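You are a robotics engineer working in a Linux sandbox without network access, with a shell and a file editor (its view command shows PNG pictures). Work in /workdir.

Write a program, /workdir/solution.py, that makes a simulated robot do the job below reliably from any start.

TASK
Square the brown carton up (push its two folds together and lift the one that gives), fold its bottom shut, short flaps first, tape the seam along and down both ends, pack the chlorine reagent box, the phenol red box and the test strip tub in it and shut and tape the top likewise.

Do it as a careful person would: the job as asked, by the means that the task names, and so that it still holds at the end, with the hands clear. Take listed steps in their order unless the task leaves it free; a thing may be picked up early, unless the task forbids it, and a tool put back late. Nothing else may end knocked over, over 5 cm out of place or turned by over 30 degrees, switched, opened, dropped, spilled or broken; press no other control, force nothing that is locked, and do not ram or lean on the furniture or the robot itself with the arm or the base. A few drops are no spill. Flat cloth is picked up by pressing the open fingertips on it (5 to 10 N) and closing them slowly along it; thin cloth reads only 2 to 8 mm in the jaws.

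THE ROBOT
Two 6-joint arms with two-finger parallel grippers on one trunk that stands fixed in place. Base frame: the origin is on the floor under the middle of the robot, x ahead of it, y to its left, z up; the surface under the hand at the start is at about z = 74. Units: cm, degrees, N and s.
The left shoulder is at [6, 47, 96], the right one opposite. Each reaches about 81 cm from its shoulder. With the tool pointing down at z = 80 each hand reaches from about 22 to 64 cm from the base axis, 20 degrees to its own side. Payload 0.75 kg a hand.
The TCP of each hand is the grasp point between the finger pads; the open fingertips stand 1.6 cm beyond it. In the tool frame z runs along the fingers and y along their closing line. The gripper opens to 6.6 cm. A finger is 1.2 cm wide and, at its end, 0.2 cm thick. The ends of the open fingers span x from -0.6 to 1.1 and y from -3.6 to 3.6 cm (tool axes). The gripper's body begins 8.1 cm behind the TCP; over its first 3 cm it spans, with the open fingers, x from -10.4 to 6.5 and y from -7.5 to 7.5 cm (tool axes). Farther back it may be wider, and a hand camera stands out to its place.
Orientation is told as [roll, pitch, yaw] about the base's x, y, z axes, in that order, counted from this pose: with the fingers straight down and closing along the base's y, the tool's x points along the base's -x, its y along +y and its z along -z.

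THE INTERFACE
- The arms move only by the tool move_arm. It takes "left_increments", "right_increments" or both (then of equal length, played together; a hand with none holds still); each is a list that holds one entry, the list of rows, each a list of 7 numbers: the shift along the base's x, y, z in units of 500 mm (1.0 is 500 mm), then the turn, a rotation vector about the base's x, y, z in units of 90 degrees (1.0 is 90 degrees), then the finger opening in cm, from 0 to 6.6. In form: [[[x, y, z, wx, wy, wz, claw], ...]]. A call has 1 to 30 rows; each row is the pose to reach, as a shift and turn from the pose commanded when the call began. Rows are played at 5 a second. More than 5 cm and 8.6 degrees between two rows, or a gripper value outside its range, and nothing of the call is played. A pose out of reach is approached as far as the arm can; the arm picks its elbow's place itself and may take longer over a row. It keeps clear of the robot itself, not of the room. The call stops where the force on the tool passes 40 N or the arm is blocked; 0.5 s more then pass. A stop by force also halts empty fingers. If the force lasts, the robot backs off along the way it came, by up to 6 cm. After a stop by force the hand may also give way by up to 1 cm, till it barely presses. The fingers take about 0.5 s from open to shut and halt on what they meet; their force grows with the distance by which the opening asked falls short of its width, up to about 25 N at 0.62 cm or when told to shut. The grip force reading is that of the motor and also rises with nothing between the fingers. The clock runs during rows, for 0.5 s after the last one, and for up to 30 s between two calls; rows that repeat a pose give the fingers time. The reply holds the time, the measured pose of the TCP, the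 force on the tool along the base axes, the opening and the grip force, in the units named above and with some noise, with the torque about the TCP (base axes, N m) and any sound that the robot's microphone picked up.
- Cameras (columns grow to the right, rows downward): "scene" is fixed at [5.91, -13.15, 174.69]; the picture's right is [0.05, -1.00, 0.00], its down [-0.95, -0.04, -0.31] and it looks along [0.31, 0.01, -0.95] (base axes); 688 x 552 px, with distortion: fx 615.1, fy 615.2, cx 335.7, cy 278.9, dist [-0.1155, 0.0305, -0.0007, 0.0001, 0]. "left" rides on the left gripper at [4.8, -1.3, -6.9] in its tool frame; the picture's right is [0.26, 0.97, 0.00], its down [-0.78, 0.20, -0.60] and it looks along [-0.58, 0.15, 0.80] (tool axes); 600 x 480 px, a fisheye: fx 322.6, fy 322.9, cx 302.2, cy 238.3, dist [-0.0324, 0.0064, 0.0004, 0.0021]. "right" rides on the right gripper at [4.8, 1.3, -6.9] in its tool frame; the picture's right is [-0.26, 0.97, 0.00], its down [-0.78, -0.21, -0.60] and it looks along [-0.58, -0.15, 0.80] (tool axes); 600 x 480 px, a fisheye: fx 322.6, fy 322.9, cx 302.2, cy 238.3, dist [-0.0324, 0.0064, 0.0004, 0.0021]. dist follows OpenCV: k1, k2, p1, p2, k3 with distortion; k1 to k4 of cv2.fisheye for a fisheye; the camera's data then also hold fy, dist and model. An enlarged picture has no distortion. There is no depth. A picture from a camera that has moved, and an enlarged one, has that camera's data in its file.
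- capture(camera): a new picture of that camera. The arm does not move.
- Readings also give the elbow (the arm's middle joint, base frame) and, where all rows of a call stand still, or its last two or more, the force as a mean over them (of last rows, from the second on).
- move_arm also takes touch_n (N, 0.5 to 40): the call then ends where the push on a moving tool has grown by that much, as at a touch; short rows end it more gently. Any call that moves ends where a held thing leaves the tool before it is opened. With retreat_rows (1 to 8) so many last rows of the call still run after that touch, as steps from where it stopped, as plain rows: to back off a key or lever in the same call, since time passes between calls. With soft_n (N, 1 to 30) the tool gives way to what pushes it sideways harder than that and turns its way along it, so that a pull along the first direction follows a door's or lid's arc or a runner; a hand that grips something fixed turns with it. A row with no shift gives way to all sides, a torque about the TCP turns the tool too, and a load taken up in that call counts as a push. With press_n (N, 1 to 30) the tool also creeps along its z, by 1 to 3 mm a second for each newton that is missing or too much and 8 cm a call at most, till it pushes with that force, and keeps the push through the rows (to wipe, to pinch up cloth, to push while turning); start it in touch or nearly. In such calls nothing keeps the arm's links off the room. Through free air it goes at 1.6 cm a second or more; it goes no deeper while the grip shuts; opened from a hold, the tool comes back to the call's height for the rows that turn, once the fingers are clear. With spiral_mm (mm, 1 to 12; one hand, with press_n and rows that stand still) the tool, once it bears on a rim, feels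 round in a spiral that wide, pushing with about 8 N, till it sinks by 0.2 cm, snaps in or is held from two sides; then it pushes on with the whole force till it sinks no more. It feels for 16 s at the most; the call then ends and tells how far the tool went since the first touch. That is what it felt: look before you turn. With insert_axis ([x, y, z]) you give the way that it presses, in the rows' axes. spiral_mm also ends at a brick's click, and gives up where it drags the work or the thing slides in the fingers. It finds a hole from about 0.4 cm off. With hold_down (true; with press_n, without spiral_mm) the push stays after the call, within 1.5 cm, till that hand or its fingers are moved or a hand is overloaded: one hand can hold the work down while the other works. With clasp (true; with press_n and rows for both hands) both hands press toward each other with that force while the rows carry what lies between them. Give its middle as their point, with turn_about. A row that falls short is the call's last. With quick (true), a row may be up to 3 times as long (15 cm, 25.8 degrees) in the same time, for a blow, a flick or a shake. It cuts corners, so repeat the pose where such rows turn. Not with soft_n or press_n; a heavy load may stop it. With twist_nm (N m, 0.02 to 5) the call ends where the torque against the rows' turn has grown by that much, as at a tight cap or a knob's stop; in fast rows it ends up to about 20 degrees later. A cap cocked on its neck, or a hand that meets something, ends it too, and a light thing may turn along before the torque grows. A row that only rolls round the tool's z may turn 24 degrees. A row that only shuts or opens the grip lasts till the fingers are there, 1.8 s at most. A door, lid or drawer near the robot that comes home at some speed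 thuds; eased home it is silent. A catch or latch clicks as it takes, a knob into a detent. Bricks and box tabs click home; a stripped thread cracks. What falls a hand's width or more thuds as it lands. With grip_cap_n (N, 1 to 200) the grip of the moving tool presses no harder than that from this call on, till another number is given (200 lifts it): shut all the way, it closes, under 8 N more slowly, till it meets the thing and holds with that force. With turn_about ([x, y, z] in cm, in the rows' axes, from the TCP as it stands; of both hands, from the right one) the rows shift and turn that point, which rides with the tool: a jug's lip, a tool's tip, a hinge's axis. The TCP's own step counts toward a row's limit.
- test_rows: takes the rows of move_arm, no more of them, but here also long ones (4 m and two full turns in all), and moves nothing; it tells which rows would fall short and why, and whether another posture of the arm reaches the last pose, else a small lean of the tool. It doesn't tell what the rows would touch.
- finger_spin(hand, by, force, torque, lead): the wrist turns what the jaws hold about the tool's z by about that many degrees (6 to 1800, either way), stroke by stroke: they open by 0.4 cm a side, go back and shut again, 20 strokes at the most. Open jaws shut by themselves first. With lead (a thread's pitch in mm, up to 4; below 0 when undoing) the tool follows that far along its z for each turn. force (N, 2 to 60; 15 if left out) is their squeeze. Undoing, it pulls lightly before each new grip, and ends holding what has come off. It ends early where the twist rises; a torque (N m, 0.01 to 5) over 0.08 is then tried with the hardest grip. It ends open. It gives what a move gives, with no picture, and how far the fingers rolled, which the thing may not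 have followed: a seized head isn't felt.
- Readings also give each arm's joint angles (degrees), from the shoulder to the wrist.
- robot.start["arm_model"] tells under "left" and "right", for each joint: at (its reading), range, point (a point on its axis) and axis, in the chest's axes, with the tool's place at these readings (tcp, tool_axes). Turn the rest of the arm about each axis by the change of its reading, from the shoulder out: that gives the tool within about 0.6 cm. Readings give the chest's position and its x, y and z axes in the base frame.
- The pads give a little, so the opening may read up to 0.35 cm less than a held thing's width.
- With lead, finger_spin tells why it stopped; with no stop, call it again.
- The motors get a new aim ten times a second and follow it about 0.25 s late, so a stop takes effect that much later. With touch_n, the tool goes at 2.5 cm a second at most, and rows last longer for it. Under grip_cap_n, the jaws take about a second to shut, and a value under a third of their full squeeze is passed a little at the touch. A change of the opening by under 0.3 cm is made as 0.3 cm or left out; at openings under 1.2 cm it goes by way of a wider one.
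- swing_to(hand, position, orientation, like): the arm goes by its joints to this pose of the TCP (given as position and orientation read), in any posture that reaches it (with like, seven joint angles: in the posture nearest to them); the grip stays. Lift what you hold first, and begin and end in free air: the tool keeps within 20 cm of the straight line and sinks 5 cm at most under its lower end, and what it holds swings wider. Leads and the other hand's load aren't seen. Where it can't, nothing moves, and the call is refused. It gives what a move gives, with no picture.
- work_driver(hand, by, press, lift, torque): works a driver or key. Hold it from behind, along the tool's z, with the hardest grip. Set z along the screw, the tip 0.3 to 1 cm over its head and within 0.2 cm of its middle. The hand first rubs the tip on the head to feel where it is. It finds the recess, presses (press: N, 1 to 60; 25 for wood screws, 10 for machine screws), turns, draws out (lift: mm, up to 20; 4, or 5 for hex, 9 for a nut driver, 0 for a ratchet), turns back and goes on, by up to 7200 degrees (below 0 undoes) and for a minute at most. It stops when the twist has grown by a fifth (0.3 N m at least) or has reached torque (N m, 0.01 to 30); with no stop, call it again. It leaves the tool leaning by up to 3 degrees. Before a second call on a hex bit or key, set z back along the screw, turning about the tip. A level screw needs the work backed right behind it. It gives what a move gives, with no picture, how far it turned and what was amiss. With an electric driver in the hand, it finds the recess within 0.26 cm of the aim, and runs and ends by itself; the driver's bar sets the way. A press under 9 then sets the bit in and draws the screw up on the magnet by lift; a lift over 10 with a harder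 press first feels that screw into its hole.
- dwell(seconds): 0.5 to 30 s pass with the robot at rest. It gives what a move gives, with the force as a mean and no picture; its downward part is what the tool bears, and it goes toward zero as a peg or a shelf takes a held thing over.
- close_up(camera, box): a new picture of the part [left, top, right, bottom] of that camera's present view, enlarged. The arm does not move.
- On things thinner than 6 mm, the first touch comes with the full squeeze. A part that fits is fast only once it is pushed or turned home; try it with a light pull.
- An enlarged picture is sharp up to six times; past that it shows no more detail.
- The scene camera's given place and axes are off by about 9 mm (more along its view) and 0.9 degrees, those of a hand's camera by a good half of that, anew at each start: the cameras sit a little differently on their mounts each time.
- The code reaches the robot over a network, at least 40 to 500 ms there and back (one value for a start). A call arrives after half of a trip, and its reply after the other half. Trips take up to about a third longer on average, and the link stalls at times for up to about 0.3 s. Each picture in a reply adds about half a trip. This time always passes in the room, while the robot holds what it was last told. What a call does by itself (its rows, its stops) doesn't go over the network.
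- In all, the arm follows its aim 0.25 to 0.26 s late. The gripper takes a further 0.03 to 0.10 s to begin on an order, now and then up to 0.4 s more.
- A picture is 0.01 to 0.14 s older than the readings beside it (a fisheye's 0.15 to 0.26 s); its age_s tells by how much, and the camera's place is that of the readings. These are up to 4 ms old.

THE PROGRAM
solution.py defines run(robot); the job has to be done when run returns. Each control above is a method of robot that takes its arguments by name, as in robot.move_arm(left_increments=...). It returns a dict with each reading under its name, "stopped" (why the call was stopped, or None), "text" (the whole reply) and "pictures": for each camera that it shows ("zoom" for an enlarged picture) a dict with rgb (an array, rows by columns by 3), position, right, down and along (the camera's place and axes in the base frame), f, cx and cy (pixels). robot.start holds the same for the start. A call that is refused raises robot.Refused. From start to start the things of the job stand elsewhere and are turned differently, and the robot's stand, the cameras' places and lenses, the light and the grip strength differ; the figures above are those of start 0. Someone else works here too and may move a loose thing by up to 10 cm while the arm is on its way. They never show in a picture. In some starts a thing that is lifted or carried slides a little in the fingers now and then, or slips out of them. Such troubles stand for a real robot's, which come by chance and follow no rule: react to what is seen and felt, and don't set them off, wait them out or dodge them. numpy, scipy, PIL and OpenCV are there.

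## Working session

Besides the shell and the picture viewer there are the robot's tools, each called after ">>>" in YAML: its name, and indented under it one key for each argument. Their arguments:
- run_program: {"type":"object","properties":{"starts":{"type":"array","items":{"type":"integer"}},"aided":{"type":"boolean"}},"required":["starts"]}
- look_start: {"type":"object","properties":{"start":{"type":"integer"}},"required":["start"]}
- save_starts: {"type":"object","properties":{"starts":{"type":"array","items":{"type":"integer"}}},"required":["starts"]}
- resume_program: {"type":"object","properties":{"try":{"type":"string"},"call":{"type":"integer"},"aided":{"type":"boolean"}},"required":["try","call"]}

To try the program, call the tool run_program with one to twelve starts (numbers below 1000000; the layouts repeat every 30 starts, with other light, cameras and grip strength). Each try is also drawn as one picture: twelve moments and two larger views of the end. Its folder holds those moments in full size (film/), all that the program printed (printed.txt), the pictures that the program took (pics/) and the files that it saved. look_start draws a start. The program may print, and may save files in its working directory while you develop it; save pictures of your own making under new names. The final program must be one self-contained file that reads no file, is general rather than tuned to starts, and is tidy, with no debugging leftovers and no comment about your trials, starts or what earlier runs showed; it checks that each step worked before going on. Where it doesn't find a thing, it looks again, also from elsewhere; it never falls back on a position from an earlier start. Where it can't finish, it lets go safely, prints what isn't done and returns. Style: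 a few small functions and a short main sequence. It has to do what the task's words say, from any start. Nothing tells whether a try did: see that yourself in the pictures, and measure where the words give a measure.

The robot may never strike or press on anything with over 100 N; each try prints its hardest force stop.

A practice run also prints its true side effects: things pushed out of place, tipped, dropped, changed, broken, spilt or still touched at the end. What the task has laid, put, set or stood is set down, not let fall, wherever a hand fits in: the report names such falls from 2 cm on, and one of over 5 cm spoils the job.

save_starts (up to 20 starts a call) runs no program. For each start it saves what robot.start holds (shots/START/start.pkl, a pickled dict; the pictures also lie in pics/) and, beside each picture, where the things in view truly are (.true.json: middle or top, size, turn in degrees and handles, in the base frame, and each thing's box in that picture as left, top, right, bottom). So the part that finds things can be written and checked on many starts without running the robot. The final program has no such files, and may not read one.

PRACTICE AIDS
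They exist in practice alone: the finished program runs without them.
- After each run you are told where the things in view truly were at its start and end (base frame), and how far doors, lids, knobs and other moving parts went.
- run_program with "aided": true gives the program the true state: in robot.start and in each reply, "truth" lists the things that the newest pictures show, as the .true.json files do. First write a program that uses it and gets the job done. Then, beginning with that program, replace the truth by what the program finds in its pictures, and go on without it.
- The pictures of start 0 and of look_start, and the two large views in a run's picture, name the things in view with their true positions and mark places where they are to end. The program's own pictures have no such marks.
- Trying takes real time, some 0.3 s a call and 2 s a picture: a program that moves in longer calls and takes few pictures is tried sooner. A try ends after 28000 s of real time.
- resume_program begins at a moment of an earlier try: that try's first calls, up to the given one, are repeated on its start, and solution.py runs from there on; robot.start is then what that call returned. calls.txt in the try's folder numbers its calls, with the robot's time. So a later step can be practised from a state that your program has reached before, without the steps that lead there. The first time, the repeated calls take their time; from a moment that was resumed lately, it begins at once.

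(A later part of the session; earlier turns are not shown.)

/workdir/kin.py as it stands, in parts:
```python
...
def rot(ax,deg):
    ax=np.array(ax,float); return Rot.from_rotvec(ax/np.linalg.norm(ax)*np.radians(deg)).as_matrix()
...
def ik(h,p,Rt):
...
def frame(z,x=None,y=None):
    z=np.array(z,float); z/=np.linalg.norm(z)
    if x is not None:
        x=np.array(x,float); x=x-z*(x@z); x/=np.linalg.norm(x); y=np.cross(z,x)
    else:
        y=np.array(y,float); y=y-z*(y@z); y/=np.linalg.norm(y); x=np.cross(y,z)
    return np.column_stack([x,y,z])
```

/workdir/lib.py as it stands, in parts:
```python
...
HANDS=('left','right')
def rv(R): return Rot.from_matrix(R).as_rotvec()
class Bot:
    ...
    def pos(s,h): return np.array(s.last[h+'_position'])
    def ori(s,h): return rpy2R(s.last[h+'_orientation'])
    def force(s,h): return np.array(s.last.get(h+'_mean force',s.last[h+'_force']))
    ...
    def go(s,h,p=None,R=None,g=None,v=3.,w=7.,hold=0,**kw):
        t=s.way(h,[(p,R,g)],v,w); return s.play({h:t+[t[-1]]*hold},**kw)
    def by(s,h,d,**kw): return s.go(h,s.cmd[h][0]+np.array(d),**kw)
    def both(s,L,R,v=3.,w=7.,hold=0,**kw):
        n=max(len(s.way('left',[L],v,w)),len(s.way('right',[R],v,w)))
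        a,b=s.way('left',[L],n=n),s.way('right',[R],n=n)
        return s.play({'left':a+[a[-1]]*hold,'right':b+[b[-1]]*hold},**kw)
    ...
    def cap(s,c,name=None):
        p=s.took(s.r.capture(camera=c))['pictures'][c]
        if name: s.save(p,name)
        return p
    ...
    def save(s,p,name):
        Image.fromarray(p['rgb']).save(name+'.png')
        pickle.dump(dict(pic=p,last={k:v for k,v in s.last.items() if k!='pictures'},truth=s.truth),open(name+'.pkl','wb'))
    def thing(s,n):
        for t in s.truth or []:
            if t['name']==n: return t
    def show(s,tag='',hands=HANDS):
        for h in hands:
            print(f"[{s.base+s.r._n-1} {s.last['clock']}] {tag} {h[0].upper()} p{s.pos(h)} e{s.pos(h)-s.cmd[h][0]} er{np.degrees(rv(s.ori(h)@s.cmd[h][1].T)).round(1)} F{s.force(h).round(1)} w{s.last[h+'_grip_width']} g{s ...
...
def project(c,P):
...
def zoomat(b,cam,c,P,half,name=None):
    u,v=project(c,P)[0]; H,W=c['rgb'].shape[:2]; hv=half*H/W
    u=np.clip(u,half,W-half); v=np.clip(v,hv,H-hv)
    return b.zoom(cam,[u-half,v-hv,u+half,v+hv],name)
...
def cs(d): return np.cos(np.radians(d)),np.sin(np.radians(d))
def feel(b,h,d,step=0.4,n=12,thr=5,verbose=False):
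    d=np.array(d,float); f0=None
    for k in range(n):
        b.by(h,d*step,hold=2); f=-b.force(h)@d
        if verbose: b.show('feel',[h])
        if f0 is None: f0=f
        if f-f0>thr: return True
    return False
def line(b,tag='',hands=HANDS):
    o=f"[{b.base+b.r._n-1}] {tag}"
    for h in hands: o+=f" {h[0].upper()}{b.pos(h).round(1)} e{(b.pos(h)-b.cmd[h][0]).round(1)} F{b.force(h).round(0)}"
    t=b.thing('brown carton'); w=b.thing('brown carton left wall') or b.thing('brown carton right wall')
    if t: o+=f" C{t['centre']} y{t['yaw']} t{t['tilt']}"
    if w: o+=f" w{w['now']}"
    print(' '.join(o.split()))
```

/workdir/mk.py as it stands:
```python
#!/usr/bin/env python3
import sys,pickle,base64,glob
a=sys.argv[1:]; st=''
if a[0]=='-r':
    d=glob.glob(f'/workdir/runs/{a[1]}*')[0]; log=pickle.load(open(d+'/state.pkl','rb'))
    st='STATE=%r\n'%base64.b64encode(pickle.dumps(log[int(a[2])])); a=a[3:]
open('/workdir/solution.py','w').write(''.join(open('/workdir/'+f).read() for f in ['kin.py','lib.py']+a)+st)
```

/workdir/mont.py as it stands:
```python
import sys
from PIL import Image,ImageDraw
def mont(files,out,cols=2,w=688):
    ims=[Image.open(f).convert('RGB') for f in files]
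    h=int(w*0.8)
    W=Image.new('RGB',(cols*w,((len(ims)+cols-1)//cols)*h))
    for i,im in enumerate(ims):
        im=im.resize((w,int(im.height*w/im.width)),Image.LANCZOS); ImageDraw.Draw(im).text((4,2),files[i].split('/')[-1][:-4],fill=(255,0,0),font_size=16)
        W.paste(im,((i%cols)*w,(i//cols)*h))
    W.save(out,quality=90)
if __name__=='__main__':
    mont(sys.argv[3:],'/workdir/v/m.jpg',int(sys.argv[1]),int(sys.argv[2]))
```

>>> run_program:
  starts: [12]
  aided: true

```text
start 12: the program ran to its end; ended at 42 s after 30 calls; force stops 0; side effects: test carton is still touched; test carton right is still touched; test carton back is still touched; test carton left is still touched; picture: runs/010_start12/film.png
truly, at the start (base frame, cm): brown carton middle [36.0, -4.1, 74.2], turned -78.0 degrees; chlorine reagent box middle [42.6, 20.5, 75.7], turned -34.0 degrees; brown carton inside top [31.6, -5.0, 81.8], turned -78.0 degrees; phenol red box middle [31.6, 26.9, 75.5], turned 141.0 degrees; test strip tub middle [55.7, 16.3, 76.2], turned -112.0 degrees; brown carton left bottom flap middle [26.9, -2.5, 74.8], turned to 0.0 degrees (shut 90.0, open 0.0); brown carton left top flap middle [43.5, 1.1, 74.8], turned to 0.0 degrees (shut 90.0, open 0.0); brown carton front bottom flap middle [27.3, -6.0, 74.2], turned to 0.0 degrees (shut 90.0, open 0.0); brown carton left wall middle [35.2, -0.7, 74.8], turned to 2.0 degrees (shut 90.0, open 0.0); brown carton back bottom flap middle [30.5, -20.6, 75.1], turned to 0.0 degrees (shut 90.0, open 0.0); brown carton back wall middle [39.2, -18.7, 75.1], turned to 178.0 degrees (shut 90.0, open 0.0); brown carton front top flap middle [44.7, -2.2, 74.2], turned to 0.0 degrees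 (shut 90.0, open 0.0); brown carton back top flap middle [47.9, -16.8, 75.1], turned to 0.0 degrees (shut 90.0, open 0.0)
truly, at the end (base frame, cm): brown carton middle [36.1, -2.9, 74.9], turned -77.0 degrees; chlorine reagent box middle [42.6, 20.5, 75.7], turned -34.0 degrees; brown carton inside top [31.7, -3.4, 82.5], turned -77.0 degrees; phenol red box middle [31.6, 26.9, 75.5], turned 141.0 degrees; test strip tub middle [55.7, 16.3, 76.2], turned -112.0 degrees; brown carton left wall middle [35.4, 0.5, 75.3], turned to 2.0 degrees (shut 90.0, open 0.0); brown carton right wall middle [40.3, -20.9, 76.3], turned to 2.0 degrees (shut 90.0, open 0.0); brown carton left top flap middle [43.6, 2.4, 75.3], turned to 0.0 degrees (shut 90.0, open 0.0); brown carton right bottom flap middle [32.0, -22.8, 76.3], turned to -0.0 degrees (shut 90.0, open 0.0); brown carton back wall middle [39.5, -17.4, 76.7], turned to 178.0 degrees (shut 90.0, open 0.0); brown carton left bottom flap middle [27.1, -1.3, 75.3], turned to 0.0 degrees (shut 90.0, open 0.0); brown carton front top flap middle [44.8, -0.9, 74.9], turned to 0.0 degrees (shut 90.0, open 0.0); brown carton back bottom flap middle [30.8, -19.4, 76.7], turned to 0.0 degrees (shut 90.0, open 0.0); brown carton front bottom flap middle [27.5, -4.9, 74.9], turned to 0.0 degrees (shut 90.0, open 0.0); brown carton back top flap middle [48.1, -15.5, 76.7], turned to 0.0 degrees (shut 90.0, open 0.0); blue tape gun middle [39.7, -50.7, 76.9], turned 2.0 degrees
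truly, parts that move: brown carton left bottom flap turns from 90 (shut) to 0 (open) degrees: 0 at the start, 0 to 0 on the way, 0 at the end; brown carton left top flap turns from 90 (shut) to 0 (open) degrees: 0 at the start, 0 to 0 on the way, 0 at the end; brown carton front bottom flap turns from 90 (shut) to 0 (open) degrees: 0 at the start, 0 to 0 on the way, 0 at the end; brown carton left wall turns from 90 (shut) to 0 (open) degrees: 2 at the start, 2 to 2 on the way, 2 at the end; brown carton back bottom flap turns from 90 (shut) to 0 (open) degrees: 0 at the start, 0 to 0 on the way, 0 at the end; brown carton back wall turns from 90 (shut) to 0 (open) degrees: 178 at the start, 178 to 178 on the way, 178 at the end; brown carton front top flap turns from 90 (shut) to 0 (open) degrees: 0 at the start, 0 to 0 on the way, 0 at the end; brown carton back top flap turns from 90 (shut) to 0 (open) degrees: 0 at the start, 0 to 0 on the way, 0 at the end
0 t0 w2.0
[5] table L[33.1 9.7 76. ] e[0. 0.2 0.5] F[-1. 2. 8.] C[36.0, -4.1, 74.2] y-78.0 t0 w2.0
[8] table R[ 41.7 -32.5 76. ] e[-0.3 -0.2 0.8] F[-3. -2. 9.] C[36.0, -4.1, 74.2] y-78.0 t0 w2.0
[10] L[33.1 9.8 76. ] e[-0. 0.3 -0.2] F[ 2. -1. 0.] R[ 41.6 -32.6 76. ] e[-0.4 -0.2 0.1] F[ 3. 1. -2.] C[36.0, -4.1, 74.2] y-78.0 t0 w2.0
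[11] push L[33.2 8.5 76.3] e[-0.3 0.4 0.1] F[-5. 7. 2.] R[ 41.1 -31.2 76. ] e[-0.6 -0.3 0.1] F[-0. -1. -0.] C[36.0, -4.1, 74.2] y-78.0 t0 w2.0
[14] push L[33.3 8.2 76.3] e[-0.2 0.5 0.1] F[-5. 7. 3.] R[ 40.9 -30.7 76. ] e[-0.6 -0.5 0.1] F[-2. -1. -0.] C[36.0, -4.1, 74.2] y-78.0 t0 w2.0
[15] push L[33.4 7.9 76.3] e[-0.2 0.5 0.1] F[-5. 7. 2.] R[ 40.8 -30.1 76.1] e[-0.6 -0.5 0.2] F[-3. -2. 1.] C[35.8, -3.6, 74.2] y-77.0 t0 w2.0
[16] push L[33.4 7.6 76.3] e[-0.2 0.4 0.1] F[-5. 7. 2.] R[ 40.7 -29.4 76.2] e[-0.5 -0.5 0.3] F[-5. -2. 2.] C[35.5, -2.9, 74.2] y-77.0 t0 w2.0
[17] push L[33.5 7.5 76.2] e[-0.2 0.7 0. ] F[-7. 10. 4.] R[ 40.7 -29.2 76.2] e[-0.4 -1.1 0.3] F[-5. -5. 3.] C[35.5, -2.9, 74.2] y-77.0 t0 w2.0
[18] push L[33.6 7.5 76.2] e[-0.2 0.9 -0. ] F[-8. 13. 7.] R[ 40.9 -29.2 76.3] e[-0.1 -1.7 0.4] F[-5. -8. 3.] C[35.6, -3.0, 74.2] y-77.0 t0 w2.0
[19] push L[33.7 7.4 76.2] e[-0.1 1.1 0. ] F[-10. 16. 9.] R[ 41. -29.1 76.3] e[ 0.2 -2.3 0.4] F[ -4. -11. 3.] C[35.7, -3.0, 74.2] y-77.0 t0 w2.0
[20] push L[33.8 7.3 76.2] e[-0.1 1.4 -0. ] F[-11. 18. 11.] R[ 41.2 -29.1 76.3] e[ 0.5 -3. 0.4] F[ -5. -14. 5.] C[35.8, -3.0, 74.2] y-76.0 t0 w2.0
[21] push L[34. 7.3 76.2] e[0. 1.6 0. ] F[-12. 21. 13.] R[ 41.4 -29. 76.3] e[ 0.9 -3.6 0.4] F[ -5. -17. 7.] C[36.0, -3.0, 74.2] y-77.0 t0 w2.0
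[24] lift L[34.1 7.3 76.2] e[0.1 1.6 0. ] F[-10. 18. 12.] R[ 41.3 -29. 76.3] e[ 0.8 -3.7 -0.2] F[ -1. -16. -0.] C[36.1, -3.0, 74.2] y-77.0 t0 w2.0
[25] lift L[34.1 7.3 76.2] e[0.2 1.6 0. ] F[-10. 18. 12.] R[ 41.1 -29. 76.3] e[ 0.6 -3.8 -0.8] F[ 2. -15. -5.] C[36.1, -2.9, 74.2] y-77.0 t0 w2.0
[26] lift L[34.2 7.3 76.2] e[0.2 1.7 0. ] F[-10. 18. 12.] R[ 41.1 -29. 76.8] e[ 0.6 -3.9 -0.9] F[ 4. -14. -7.] C[36.1, -2.9, 74.3] y-77.0 t1 w2.0
[27] lift L[34.2 7.4 76.2] e[0.2 1.7 0. ] F[-9. 18. 13.] R[ 41.1 -28.9 77.4] e[ 0.6 -3.9 -0.9] F[ 3. -15. -7.] C[36.1, -2.9, 74.5] y-77.0 t2 w2.0
[28] lift L[34.2 7.4 76.2] e[0.3 1.7 0. ] F[-9. 18. 13.] R[ 41.1 -28.9 78. ] e[ 0.7 -4. -0.9] F[ 2. -15. -6.] C[36.1, -2.9, 74.7] y-77.0 t3 w2.0
[29] lift L[34.2 7.4 76.2] e[0.3 1.7 0. ] F[-9. 17. 14.] R[ 41.1 -28.8 78.6] e[ 0.7 -4. -0.9] F[ 3. -15. -6.] C[36.1, -2.9, 74.8] y-77.0 t4 w2.0
```

```bash
cd /workdir; cat > e6.py <<'E'
def run(robot):
    b=Bot(robot)
    t=b.thing('brown carton'); C=np.array(t['centre']); yaw=t['yaw']; Rz=rot(Z,yaw+90); u=Rz@Y
    c,s=cs(53); RL=frame([0,-s,-c],x=[0,1,0])
    b.both(([36,12,92],RL),([36,-8,92],D),hold=2)
    c=b.cap('left','l0'); zoomat(b,'left',c,[36,-8,95],90,'z0')
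    b.go('right',R=rot(Z,90)@D,hold=2)
    c=b.cap('left','l1'); zoomat(b,'left',c,[36,-8,95],90,'z1')
    b.go('right',g=0,hold=4)
    zoomat(b,'left',c,[36,-8,93],50,'z2')
    b.go('right',R=D,hold=2)
    zoomat(b,'left',c,[36,-8,93],50,'z3')
    b.go('right',[40,-35,95],D,g=6.6)
    b.go('left',C+Rz@[-9,11,3.5],Rz@D,hold=2)
    c=b.cap('left','l2'); zoomat(b,'left',c,C+Rz@[-12,9,0],80,'z4')
    b.go('left',C+Rz@[-6,-2,4],Rz@D,hold=2)
    c=b.cap('left','l3'); zoomat(b,'left',c,C+Rz@[-11,-4,0.8],80,'z5')
E
./mk.py e6.py
```

```text
(no output)
```

>>> run_program:
  starts: [12]
  aided: true

```text
start 12: the program ran to its end; ended at 28 s after 17 calls; force stops 0; side effects: none; picture: runs/011_start12/film.png
truly, at the start (base frame, cm): brown carton middle [36.0, -4.1, 74.2], turned -78.0 degrees; chlorine reagent box middle [42.6, 20.5, 75.7], turned -34.0 degrees; brown carton inside top [31.6, -5.0, 81.8], turned -78.0 degrees; phenol red box middle [31.6, 26.9, 75.5], turned 141.0 degrees; test strip tub middle [55.7, 16.3, 76.2], turned -112.0 degrees; brown carton left bottom flap middle [26.9, -2.5, 74.8], turned to 0.0 degrees (shut 90.0, open 0.0); brown carton left top flap middle [43.5, 1.1, 74.8], turned to 0.0 degrees (shut 90.0, open 0.0); brown carton front bottom flap middle [27.3, -6.0, 74.2], turned to 0.0 degrees (shut 90.0, open 0.0); brown carton left wall middle [35.2, -0.7, 74.8], turned to 2.0 degrees (shut 90.0, open 0.0); brown carton back bottom flap middle [30.5, -20.6, 75.1], turned to 0.0 degrees (shut 90.0, open 0.0); brown carton back wall middle [39.2, -18.7, 75.1], turned to 178.0 degrees (shut 90.0, open 0.0); brown carton front top flap middle [44.7, -2.2, 74.2], turned to 0.0 degrees (shut 90.0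, open 0.0); brown carton back top flap middle [47.9, -16.8, 75.1], turned to 0.0 degrees (shut 90.0, open 0.0)
truly, at the end (base frame, cm): brown carton middle [36.0, -4.1, 74.2], turned -78.0 degrees; chlorine reagent box middle [42.6, 20.5, 75.7], turned -34.0 degrees; brown carton inside top [31.6, -5.0, 81.8], turned -78.0 degrees; phenol red box middle [31.6, 26.9, 75.5], turned 141.0 degrees; test strip tub middle [55.7, 16.3, 76.2], turned -112.0 degrees; brown carton front bottom flap middle [27.3, -6.0, 74.2], turned to 0.0 degrees (shut 90.0, open 0.0); brown carton left bottom flap middle [26.9, -2.5, 74.8], turned to 0.0 degrees (shut 90.0, open 0.0); brown carton left wall middle [35.2, -0.7, 74.8], turned to 2.0 degrees (shut 90.0, open 0.0); brown carton front top flap middle [44.7, -2.2, 74.2], turned to 0.0 degrees (shut 90.0, open 0.0); brown carton left top flap middle [43.5, 1.1, 74.8], turned to 0.0 degrees (shut 90.0, open 0.0); brown carton back bottom flap middle [30.5, -20.6, 75.1], turned to 0.0 degrees (shut 90.0, open 0.0); brown carton back wall middle [39.2, -18.7, 75.1], turned to 178.0 degrees (shut 90.0, open 0.0); brown carton right bottom flap middle [31.6, -24.0, 74.4], turned to -0.0 degrees (shut 90.0, open 0.0); brown carton right wall middle [39.9, -22.2, 74.4], turned to 2.0 degrees (shut 90.0, open 0.0); brown carton back top flap middle [47.9, -16.8, 75.1], turned to 0.0 degrees (shut 90.0, open 0.0); brown carton right top flap middle [48.2, -20.4, 74.4], turned to -0.0 degrees (shut 90.0, open 0.0)
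truly, parts that move: brown carton left bottom flap turns from 90 (shut) to 0 (open) degrees: 0 at the start, 0 to 0 on the way, 0 at the end; brown carton left top flap turns from 90 (shut) to 0 (open) degrees: 0 at the start, 0 to 0 on the way, 0 at the end; brown carton front bottom flap turns from 90 (shut) to 0 (open) degrees: 0 at the start, 0 to 0 on the way, 0 at the end; brown carton left wall turns from 90 (shut) to 0 (open) degrees: 2 at the start, 2 to 2 on the way, 2 at the end; brown carton back bottom flap turns from 90 (shut) to 0 (open) degrees: 0 at the start, 0 to 0 on the way, 0 at the end; brown carton back wall turns from 90 (shut) to 0 (open) degrees: 178 at the start, 178 to 178 on the way, 178 at the end; brown carton front top flap turns from 90 (shut) to 0 (open) degrees: 0 at the start, 0 to 0 on the way, 0 at the end; brown carton back top flap turns from 90 (shut) to 0 (open) degrees: 0 at the start, 0 to 0 on the way, 0 at the end
```

```bash
cd /workdir/runs/011_start12; python3 ../../mont.py 3 600 l0.png z0.png z1.png z2.png z3.png l1.png z4.png l3.png z5.png
```

```text
(no output)
```

View /workdir/v/m.jpg

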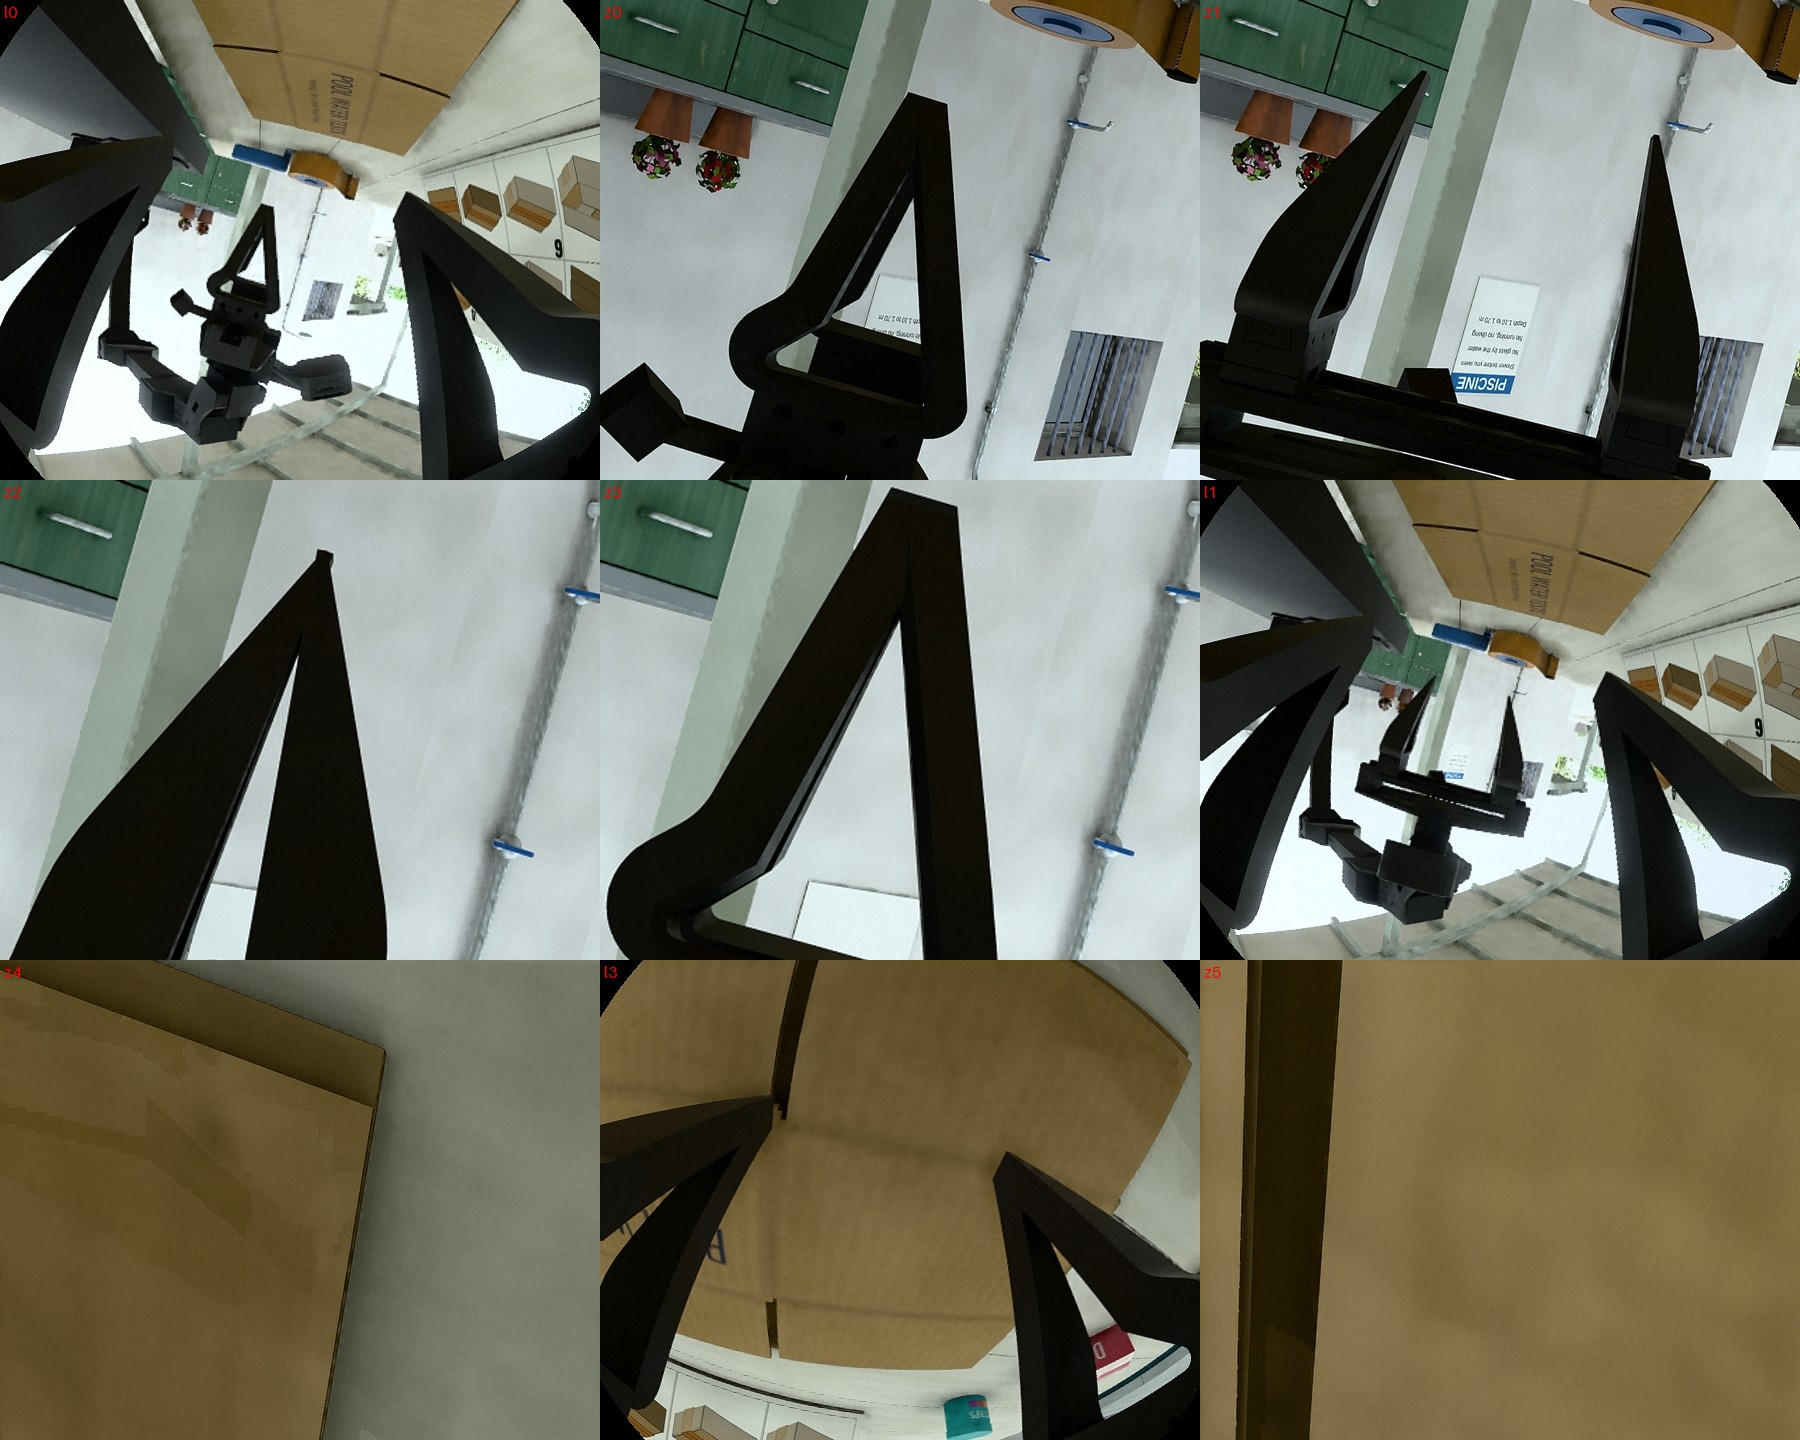

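```bash
cd /workdir; cat >> lib.py <<'E'
def cpose(b):
    t=b.thing('brown carton'); return np.array(t['centre']),rot(Z,t['yaw']+90)
def drag(b,Ct,yt,at=(0,-12,0)):
    C,Rz=cpose(b); P=C+Rz@at
    b.go('right',[P[0],P[1],80],Rz@D,g=6.6)
    b.go('right',[P[0],P[1],76.6])
    feel(b,'right',-Z,0.3,thr=4)
    for k in range(4):
        C,Rz=cpose(b); dR=rot(Z,yt+90)@Rz.T; p,R=b.cmd['right']; pm=b.pos('right')
        b.go('right',p+(np.r_[Ct,74.2]+dR@(pm-C)-pm)*[1,1,0],dR@R,v=1.5,w=3,hold=2); line(b,'drag',['right'])
    b.go('right',b.pos('right')*[1,1,0]+Z*b.cmd['right'][0][2],b.ori('right'))
    b.by('right',[0,0,6])
def settle(b,h,p,n=2,tol=0.15):
    for k in range(n):
        e=np.array(p)-b.pos(h)
        if np.abs(e).max()<tol: break
        b.by(h,e,hold=2)
E
cat > e7.py <<'E'
def run(robot):
    b=Bot(robot)
    drag(b,[42,-3],-105)
    b.cap('scene'); C,Rz=cpose(b); u=Rz@Y; w=Rz@X
    c,s=cs(45); RL=Rz@frame([s,0,-c],y=[1,0,1]); RR=Rz@frame([0,s,-c],x=-X)
    print(ik('left',C+Rz@[-14,-1,1],RL))
    tipL=RL@[0.2,0,1.6]; tipR=RR@[0.2,-3.4,1.6]
    b.both((C+Rz@[-14,-1.5,8]-tipL,RL,0),(C+Rz@[0,-28,8]-tipR,RR))
    b.both((C+Rz@[-14,-1.5,0.6]-tipL,RL),(C+Rz@[0,-28,0.1]-tipR,RR),hold=2); line(b)
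    for h in HANDS: feel(b,h,-Z,0.25,thr=3); line(b,'table',[h])
    zt=b.pos('left')[2]
    b.by('right',[0,0,0.35]); b.by('right',u*4,v=0.7,hold=2); line(b)
    b.cap('right','a0')
    b.by('left',[0,0,1.0],hold=2); line(b,'up',['left'])
    for k in range(4):
        e=zt+0.6-b.pos('left')[2]
        if abs(e)<0.06: break
        b.by('left',Z*e,hold=2); line(b,'up',['left'])
    b.cap('left','a1')
    for k in range(6):
        b.by('left',w*0.4,hold=2); line(b,'in',['left'])
    b.cap('left','a2'); b.cap('scene','a3')
E
./mk.py e7.py
```

```text
(no output)
```

>>> run_program:
  starts: [12]
  aided: true

```text
start 12: the program ran to its end; ended at 74 s after 52 calls; force stops 0; side effects: none; picture: runs/012_start12/film.png
truly, at the start (base frame, cm): brown carton middle [36.0, -4.1, 74.2], turned -78.0 degrees; chlorine reagent box middle [42.6, 20.5, 75.7], turned -34.0 degrees; brown carton inside top [31.6, -5.0, 81.8], turned -78.0 degrees; phenol red box middle [31.6, 26.9, 75.5], turned 141.0 degrees; test strip tub middle [55.7, 16.3, 76.2], turned -112.0 degrees; brown carton left bottom flap middle [26.9, -2.5, 74.8], turned to 0.0 degrees (shut 90.0, open 0.0); brown carton left top flap middle [43.5, 1.1, 74.8], turned to 0.0 degrees (shut 90.0, open 0.0); brown carton front bottom flap middle [27.3, -6.0, 74.2], turned to 0.0 degrees (shut 90.0, open 0.0); brown carton left wall middle [35.2, -0.7, 74.8], turned to 2.0 degrees (shut 90.0, open 0.0); brown carton back bottom flap middle [30.5, -20.6, 75.1], turned to 0.0 degrees (shut 90.0, open 0.0); brown carton back wall middle [39.2, -18.7, 75.1], turned to 178.0 degrees (shut 90.0, open 0.0); brown carton front top flap middle [44.7, -2.2, 74.2], turned to 0.0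 degrees (shut 90.0, open 0.0); brown carton back top flap middle [47.9, -16.8, 75.1], turned to 0.0 degrees (shut 90.0, open 0.0)
truly, at the end (base frame, cm): brown carton middle [42.3, -3.2, 74.2], turned -106.0 degrees; chlorine reagent box middle [42.6, 20.5, 75.7], turned -34.0 degrees; brown carton inside top [38.0, -2.0, 81.8], turned -106.0 degrees; phenol red box middle [31.6, 26.9, 75.5], turned 141.0 degrees; test strip tub middle [55.7, 16.3, 76.2], turned -112.0 degrees; brown carton right wall middle [37.0, -21.0, 74.4], turned to 2.0 degrees (shut 90.0, open 0.0); brown carton back wall middle [38.0, -17.6, 75.1], turned to 178.0 degrees (shut 90.0, open 0.0); brown carton front bottom flap middle [33.8, -0.7, 74.2], turned to 0.0 degrees (shut 90.0, open 0.0); brown carton left bottom flap middle [35.1, 2.6, 74.8], turned to 0.0 degrees (shut 90.0, open 0.0); brown carton right bottom flap middle [28.9, -18.6, 74.4], turned to -0.0 degrees (shut 90.0, open 0.0); brown carton right top flap middle [45.2, -23.4, 74.4], turned to 0.0 degrees (shut 90.0, open 0.0); brown carton back bottom flap middle [29.5, -15.1, 75.1], turned to 0.4 degrees (shut 90.0, open 0.0); brown carton back top flap middle [46.6, -20.1, 75.1], turned to 0.0 degrees (shut 90.0, open 0.0); brown carton left wall middle [43.3, 0.2, 74.8], turned to 2.0 degrees (shut 90.0, open 0.0); brown carton left top flap middle [51.4, -2.2, 74.8], turned to 0.0 degrees (shut 90.0, open 0.0); brown carton front top flap middle [50.8, -5.7, 74.2], turned to 0.0 degrees (shut 90.0, open 0.0)
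truly, parts that move: brown carton left bottom flap turns from 90 (shut) to 0 (open) degrees: 0 at the start, 0 to 0 on the way, 0 at the end; brown carton left top flap turns from 90 (shut) to 0 (open) degrees: 0 at the start, 0 to 0 on the way, 0 at the end; brown carton front bottom flap turns from 90 (shut) to 0 (open) degrees: 0 at the start, 0 to 0 on the way, 0 at the end; brown carton left wall turns from 90 (shut) to 0 (open) degrees: 2 at the start, 2 to 2 on the way, 2 at the end; brown carton back bottom flap turns from 90 (shut) to 0 (open) degrees: 0 at the start, 0 to 0.4 on the way, 0.4 at the end; brown carton back wall turns from 90 (shut) to 0 (open) degrees: 178 at the start, 178 to 178 on the way, 178 at the end; brown carton front top flap turns from 90 (shut) to 0 (open) degrees: 0 at the start, 0 to 0 on the way, 0 at the end; brown carton back top flap turns from 90 (shut) to 0 (open) degrees: 0 at the start, 0 to 0 on the way, 0 at the end
[5] drag R[ 38.5 -14.7 77. ] e[-0.3 -0.2 1. ] F[-9. -8. 12.] C[38.0, -2.5, 74.2] y-80.0 t0 w2.0
[6] drag R[ 37.4 -14. 76.9] e[-0.2 0.1 0.9] F[ 0. 1. 12.] C[38.6, -2.1, 74.2] y-81.0 t0 w2.0
[7] drag R[ 36.7 -13.8 76.9] e[ 0.5 -0.3 0.9] F[ 4. 1. 12.] C[40.8, -2.7, 74.3] y-92.0 t1 w2.0
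[8] drag R[ 35.7 -13. 76.9] e[ 0.6 -0.4 0.9] F[4. 1. 9.] C[42.4, -3.2, 74.5] y-107.0 t2 w2.0
[array([ 78.3 ,  45.56,  95.77, -73.53,  40.76,  32.08]), array([  78.3 ,   45.56,   95.77,  106.47,  -40.76, -147.92])]
[13] L[27.3 -0.2 83.1] e[0. 0.5 7.1] F[-2. 5. 4.] R[ 35. -28.9 83.9] e[-0.1 0. 6.1] F[2. 0. 3.] C[42.3, -3.2, 74.2] y-106.0 t0 w2.0
[25] table L[27.3 -0.4 83. ] e[ 0. 0.3 10.1] F[-1. 2. 2.] C[42.3, -3.2, 74.2] y-106.0 t0 w2.0
[37] table R[ 34.9 -29. 80.7] e[-0.2 -0.1 5.9] F[-2. -0. 3.] C[42.3, -3.2, 74.2] y-106.0 t0 w2.0
[39] L[27.3 -0.4 82.9] e[-0. 0.3 9.9] F[-0. 1. 1.] R[ 35.8 -25.4 81. ] e[-0.4 -0.3 5.9] F[-4. -2. 4.] C[42.3, -3.2, 74.2] y-106.0 t0 w2.0
[41] up L[27.2 -0.1 82.7] e[-0.1 0.6 8.8] F[ 1. -2. -5.] C[42.3, -3.2, 74.2] y-106.0 t0 w2.0
[42] up L[27.2 -0. 83.3] e[-0.1 0.6 8.6] F[ 1. -2. -6.] C[42.3, -3.2, 74.2] y-106.0 t0 w2.0
[43] up L[27.2 -0. 83.4] e[-0. 0.6 8.6] F[ 1. -1. -6.] C[42.3, -3.2, 74.2] y-106.0 t0 w2.0
[45] in L[27.4 -0.2 83.7] e[-0.2 0.6 8.8] F[-0. 1. -5.] C[42.3, -3.2, 74.2] y-106.0 t0 w2.0
[46] in L[27.9 -0.2 83.9] e[-0.2 0.7 9.1] F[-1. 2. -3.] C[42.3, -3.2, 74.2] y-106.0 t0 w2.0
[47] in L[28.3 -0.4 84.2] e[-0.1 0.6 9.3] F[-1. 3. -2.] C[42.3, -3.2, 74.2] y-106.0 t0 w2.0
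[48] in L[28.7 -0.6 84.4] e[-0.2 0.5 9.6] F[-2. 6. 0.] C[42.3, -3.2, 74.2] y-106.0 t0 w2.0
[49] in L[29.1 -0.8 84.7] e[-0.1 0.4 9.8] F[-2. 7. 2.] C[42.3, -3.2, 74.2] y-106.0 t0 w2.0
[50] in L[29.4 -0.9 84.8] e[-0.2 0.4 10. ] F[-2. 7. 2.] C[42.3, -3.2, 74.2] y-106.0 t0 w2.0
```

```bash
cd /workdir; cat >> lib.py <<'E'
def test(b,h,p,R,tag=''):
    p0,R_=b.cmd[h]
    r=b.r.test_rows(**{h+'_increments':[[[*map(float,(np.array(p)-p0)/50),*map(float,rv(R@R_.T)/(np.pi/2)),float(b.grip[h])]]]})
    print('test',tag,np.array(p).round(1),r['text'][:300])
E
cat > e8.py <<'E'
def run(robot):
    b=Bot(robot); b.show(); print(b.last['text'])
    for h in HANDS: test(b,h,b.cmd[h][0]-Z*7.5,b.cmd[h][1])
    b.cap('scene','a'); b.cap('left','l'); b.cap('right','r')
E
./mk.py -r 012 12 e8.py; sed -n 10,14p runs/012*/calls.txt
```

```text
10 19.7 s move_arm
11 19.9 s capture
12 24.2 s move_arm
13 25.2 s move_arm
14 26.5 s move_arm
```

>>> resume_program:
  try: "012_start12"
  call: 12
  aided: true

```text
start 12: the program ran to its end; ended at 26 s after 5 calls; force stops 0; side effects: none; picture: runs/013_start12/film.png
truly, at the start (base frame, cm): brown carton middle [36.0, -4.1, 74.2], turned -78.0 degrees; chlorine reagent box middle [42.6, 20.5, 75.7], turned -34.0 degrees; brown carton inside top [31.6, -5.0, 81.8], turned -78.0 degrees; phenol red box middle [31.6, 26.9, 75.5], turned 141.0 degrees; test strip tub middle [55.7, 16.3, 76.2], turned -112.0 degrees; brown carton left bottom flap middle [26.9, -2.5, 74.8], turned to 0.0 degrees (shut 90.0, open 0.0); brown carton left top flap middle [43.5, 1.1, 74.8], turned to 0.0 degrees (shut 90.0, open 0.0); brown carton front bottom flap middle [27.3, -6.0, 74.2], turned to 0.0 degrees (shut 90.0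, open 0.0); brown carton left wall middle [35.2, -0.7, 74.8], turned to 2.0 degrees (shut 90.0, open 0.0); brown carton back bottom flap middle [30.5, -20.6, 75.1], turned to 0.0 degrees (shut 90.0, open 0.0); brown carton back wall middle [39.2, -18.7, 75.1], turned to 178.0 degrees (shut 90.0, open 0.0); brown carton front top flap middle [44.7, -2.2, 74.2], turned to 0.0 degrees (shut 90.0, open 0.0); brown carton back top flap middle [47.9, -16.8, 75.1], turned to 0.0 degrees (shut 90.0, open 0.0)
truly, at the end (base frame, cm): brown carton middle [42.3, -3.2, 74.2], turned -106.0 degrees; chlorine reagent box middle [42.6, 20.5, 75.7], turned -34.0 degrees; brown carton inside top [38.0, -2.0, 81.8], turned -106.0 degrees; phenol red box middle [31.6, 26.9, 75.5], turned 141.0 degrees; test strip tub middle [55.7, 16.3, 76.2], turned -112.0 degrees; brown carton front bottom flap middle [33.8, -0.7, 74.2], turned to 0.0 degrees (shut 90.0, open 0.0); brown carton left bottom flap middle [35.1, 2.6, 74.8], turned to 0.0 degrees (shut 90.0, open 0.0); brown carton right wall middle [37.0, -21.0, 74.4], turned to 2.0 degrees (shut 90.0, open 0.0); brown carton back wall middle [38.0, -17.6, 75.1], turned to 178.0 degrees (shut 90.0, open 0.0); brown carton right bottom flap middle [28.9, -18.6, 74.4], turned to -0.0 degrees (shut 90.0, open 0.0); brown carton right top flap middle [45.2, -23.4, 74.4], turned to 0.0 degrees (shut 90.0, open 0.0); brown carton left wall middle [43.3, 0.2, 74.8], turned to 2.0 degrees (shut 90.0, open 0.0); brown carton back bottom flap middle [29.5, -15.1, 75.1], turned to 0.4 degrees (shut 90.0, open 0.0); brown carton back top flap middle [46.6, -20.1, 75.1], turned to 0.0 degrees (shut 90.0, open 0.0); brown carton left top flap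 middle [51.4, -2.2, 74.8], turned to 0.0 degrees (shut 90.0, open 0.0); brown carton front top flap middle [50.8, -5.7, 74.2], turned to 0.0 degrees (shut 90.0, open 0.0)
truly, parts that move: brown carton left bottom flap turns from 90 (shut) to 0 (open) degrees: 0 at the start, 0 to 0 on the way, 0 at the end; brown carton left top flap turns from 90 (shut) to 0 (open) degrees: 0 at the start, 0 to 0 on the way, 0 at the end; brown carton front bottom flap turns from 90 (shut) to 0 (open) degrees: 0 at the start, 0 to 0 on the way, 0 at the end; brown carton left wall turns from 90 (shut) to 0 (open) degrees: 2 at the start, 2 to 2 on the way, 2 at the end; brown carton back bottom flap turns from 90 (shut) to 0 (open) degrees: 0 at the start, 0 to 0.4 on the way, 0.4 at the end; brown carton back wall turns from 90 (shut) to 0 (open) degrees: 178 at the start, 178 to 178 on the way, 178 at the end; brown carton front top flap turns from 90 (shut) to 0 (open) degrees: 0 at the start, 0 to 0 on the way, 0 at the end; brown carton back top flap turns from 90 (shut) to 0 (open) degrees: 0 at the start, 0 to 0 on the way, 0 at the end
[12 24.2]  L p[27.3  -0.15 83.37] e[0.01 0.51 0.04] er[ 0.6  1.2 -0.1] F[-1.4  5.6  2.9] w0.0 g22.1 q[ 80.  34.  98. -61.  45.  17.]
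[12 24.2]  R p[ 35.06 -29.03  86.39] e[-0.07 -0.08  0.65] er[ 0.5 -0.5 -0.5] F[1.4 0.7 1.9] w6.59 g0.1 q[ 10.   5. 141.  79.  41. -41.]
clock: 24.2
left_position: [27.3, -0.15, 83.37]
left_orientation: [43.7, 0.2, -106.1]
left_force: [-1.4, 5.6, 2.9]
left_ft_torque: [0.14, -0.05, 0.17]
left_grip_width: 0.0
left_grip_force: 22.1
left_joint angles: [79.5, 33.7, 0.0, 97.6, -61.2, 44.9, 17.4]
left_elbow: [9.9, 25.72, 117.6]
right_position: [35.06, -29.03, 86.39]
right_orientation: [45.6, -0.3, -16.5]
right_force: [1.4, 0.7, 1.9]
right_ft_torque: [-0.17, -0.09, -0.06]
right_grip_width: 6.59
right_grip_force: 0.1
right_joint angles: [9.8, 5.2, 0.0, 141.1, 79.3, 40.6, -40.9]
right_elbow: [14.5, -45.5, 125.32]
left joints allow a turn about the tool's z of: [70.0, -150.0]
right joints allow a turn about the tool's z of: [210.0, -130.0]
chest position: [-0.02, 0.02, 96.01]
chest axes: [[1.0, 0.0, 0.0], [0.0, 1.0, 0.0], [0.0, 0.0, 1.0]]
test  [27.3 -0.7 75.8] left hand would fall short: row 1 (row 1: the arm would meet the robot's body; short by 7.2 cm and 0.0 degrees; no clear posture reaches the last pose from here; it does with the tool turned by [9.0, 29.0, 0.0] degrees about the base axes)
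test  [ 35.1 -28.9  78.2] every row is in reach
```

```bash
cd /workdir; cat > dev.py <<'E'
exec(open('/workdir/kin.py').read()); exec(open('/workdir/lib.py').read())
import glob
from PIL import ImageDraw
def shot(s): return pickle.load(open(f'/workdir/shots/{s}/start.pkl','rb'))
def pk(run,name): return pickle.load(open(glob.glob(f'/workdir/runs/{run}*/{name}.pkl')[0],'rb'))
def draw(c,lines,scale=1,col=(255,0,0),im=None):
    if im is None:
        im=Image.fromarray(c['rgb']); im=im.resize((im.width*scale,im.height*scale),Image.LANCZOS)
    d=ImageDraw.Draw(im)
    for a,b_ in lines:
        P=np.linspace(a,b_,20); ok=(P-c['position'])@c['along']>0.5
        uv=(project(c,P[ok])+0.5)*scale-0.5
        if len(uv)>1: d.line([tuple(x) for x in uv],fill=col)
    return im
E
python3 - <<'E'
exec(open('dev.py').read())
from mont import mont
L=[]
x,y,z1,z0=18,59,83.3,80.3
for z in(z1,z0): L+=[([x,-y,z],[x,y,z]),([x,-y,z],[-20,-y,z]),([x,y,z],[-20,y,z])]
fs=[]
for s in [17,28,27,26]:
    draw(shot(s)['pictures']['scene'],L).save(f'v/p{s}.png'); fs.append(f'v/p{s}.png')
mont(fs,'v/m.jpg',2,688)
E
```

```text
(no output)
```

View /workdir/v/m.jpg

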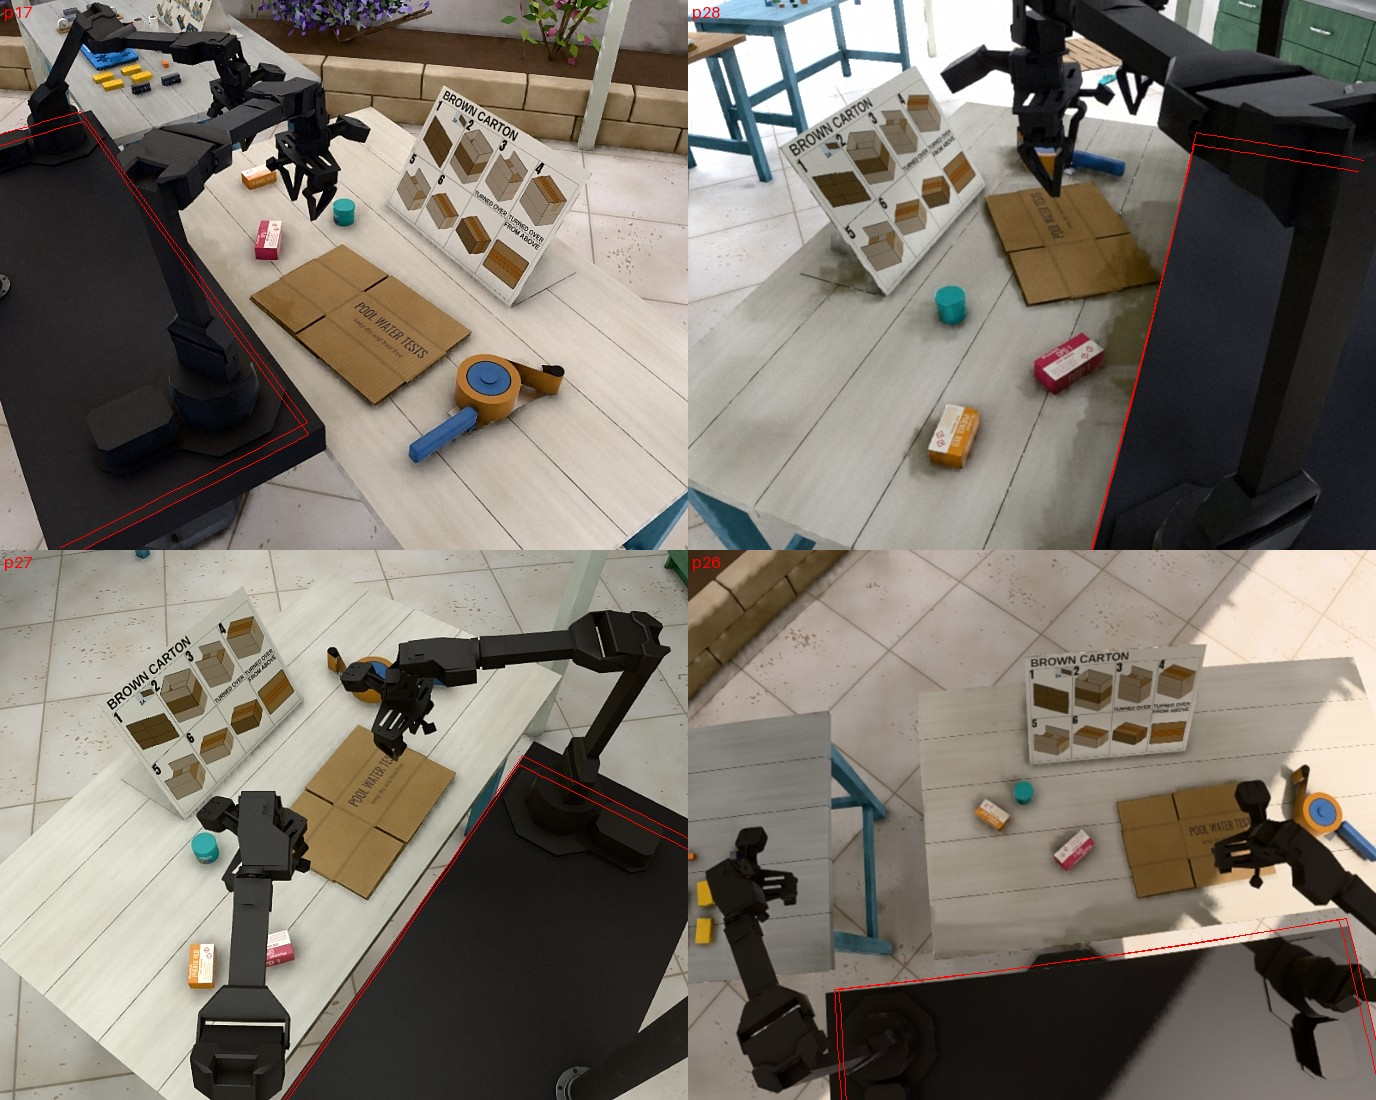

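```bash
cd /workdir; cat >> lib.py <<'E'
def toz(b,h,z,tol=0.06,n=5):
    for k in range(n):
        e=z-b.pos(h)[2]
        if abs(e)<tol: break
        b.by(h,Z*e,hold=2)
E
cat > e8.py <<'E'
def run(robot):
    b=Bot(robot)
    C,Rz=cpose(b); u=Rz@Y; w=Rz@X
    c,s=cs(38); RL=Rz@frame([0,-s,-c],x=-X); RR=Rz@frame([0,s,-c],x=-X)
    tipL=RL@[0.0,0,1.6]; tipR=RR@[0.,0,1.6]
    b.both((C+Rz@[0,12.5,8]-tipL,RL,0),(C+Rz@[0,-28,8]-tipR,RR,0))
    b.both((C+Rz@[0,12.5,0.6]-tipL,RL),(C+Rz@[0,-28,0.1]-tipR,RR),hold=2); line(b)
    for h in HANDS: feel(b,h,-Z,0.25,thr=3); line(b,'table',[h])
    zt=b.pos('right')[2]
    b.by('left',[0,0,0.3]); 
    for dz in [0.75,0.6,0.9]:
        toz(b,'right',zt+dz); line(b,'h')
        p0=b.cmd['right'][0].copy()
        b.by('right',u*3.5,v=0.5,hold=2); line(b,'push')
        b.cap('right',f'a{dz}')
        for k in range(6):
            b.by('right',u*0.9+Z*0.1,v=0.45,hold=2); line(b,'push')
            if -b.force('right')@u>19: break
        b.by('right',Z*1.5,v=0.3,hold=2); line(b,'lift')
        b.go('right',p0,v=1,hold=2)
E
./mk.py -r 012 11 e8.py
```

```text
(no output)
```

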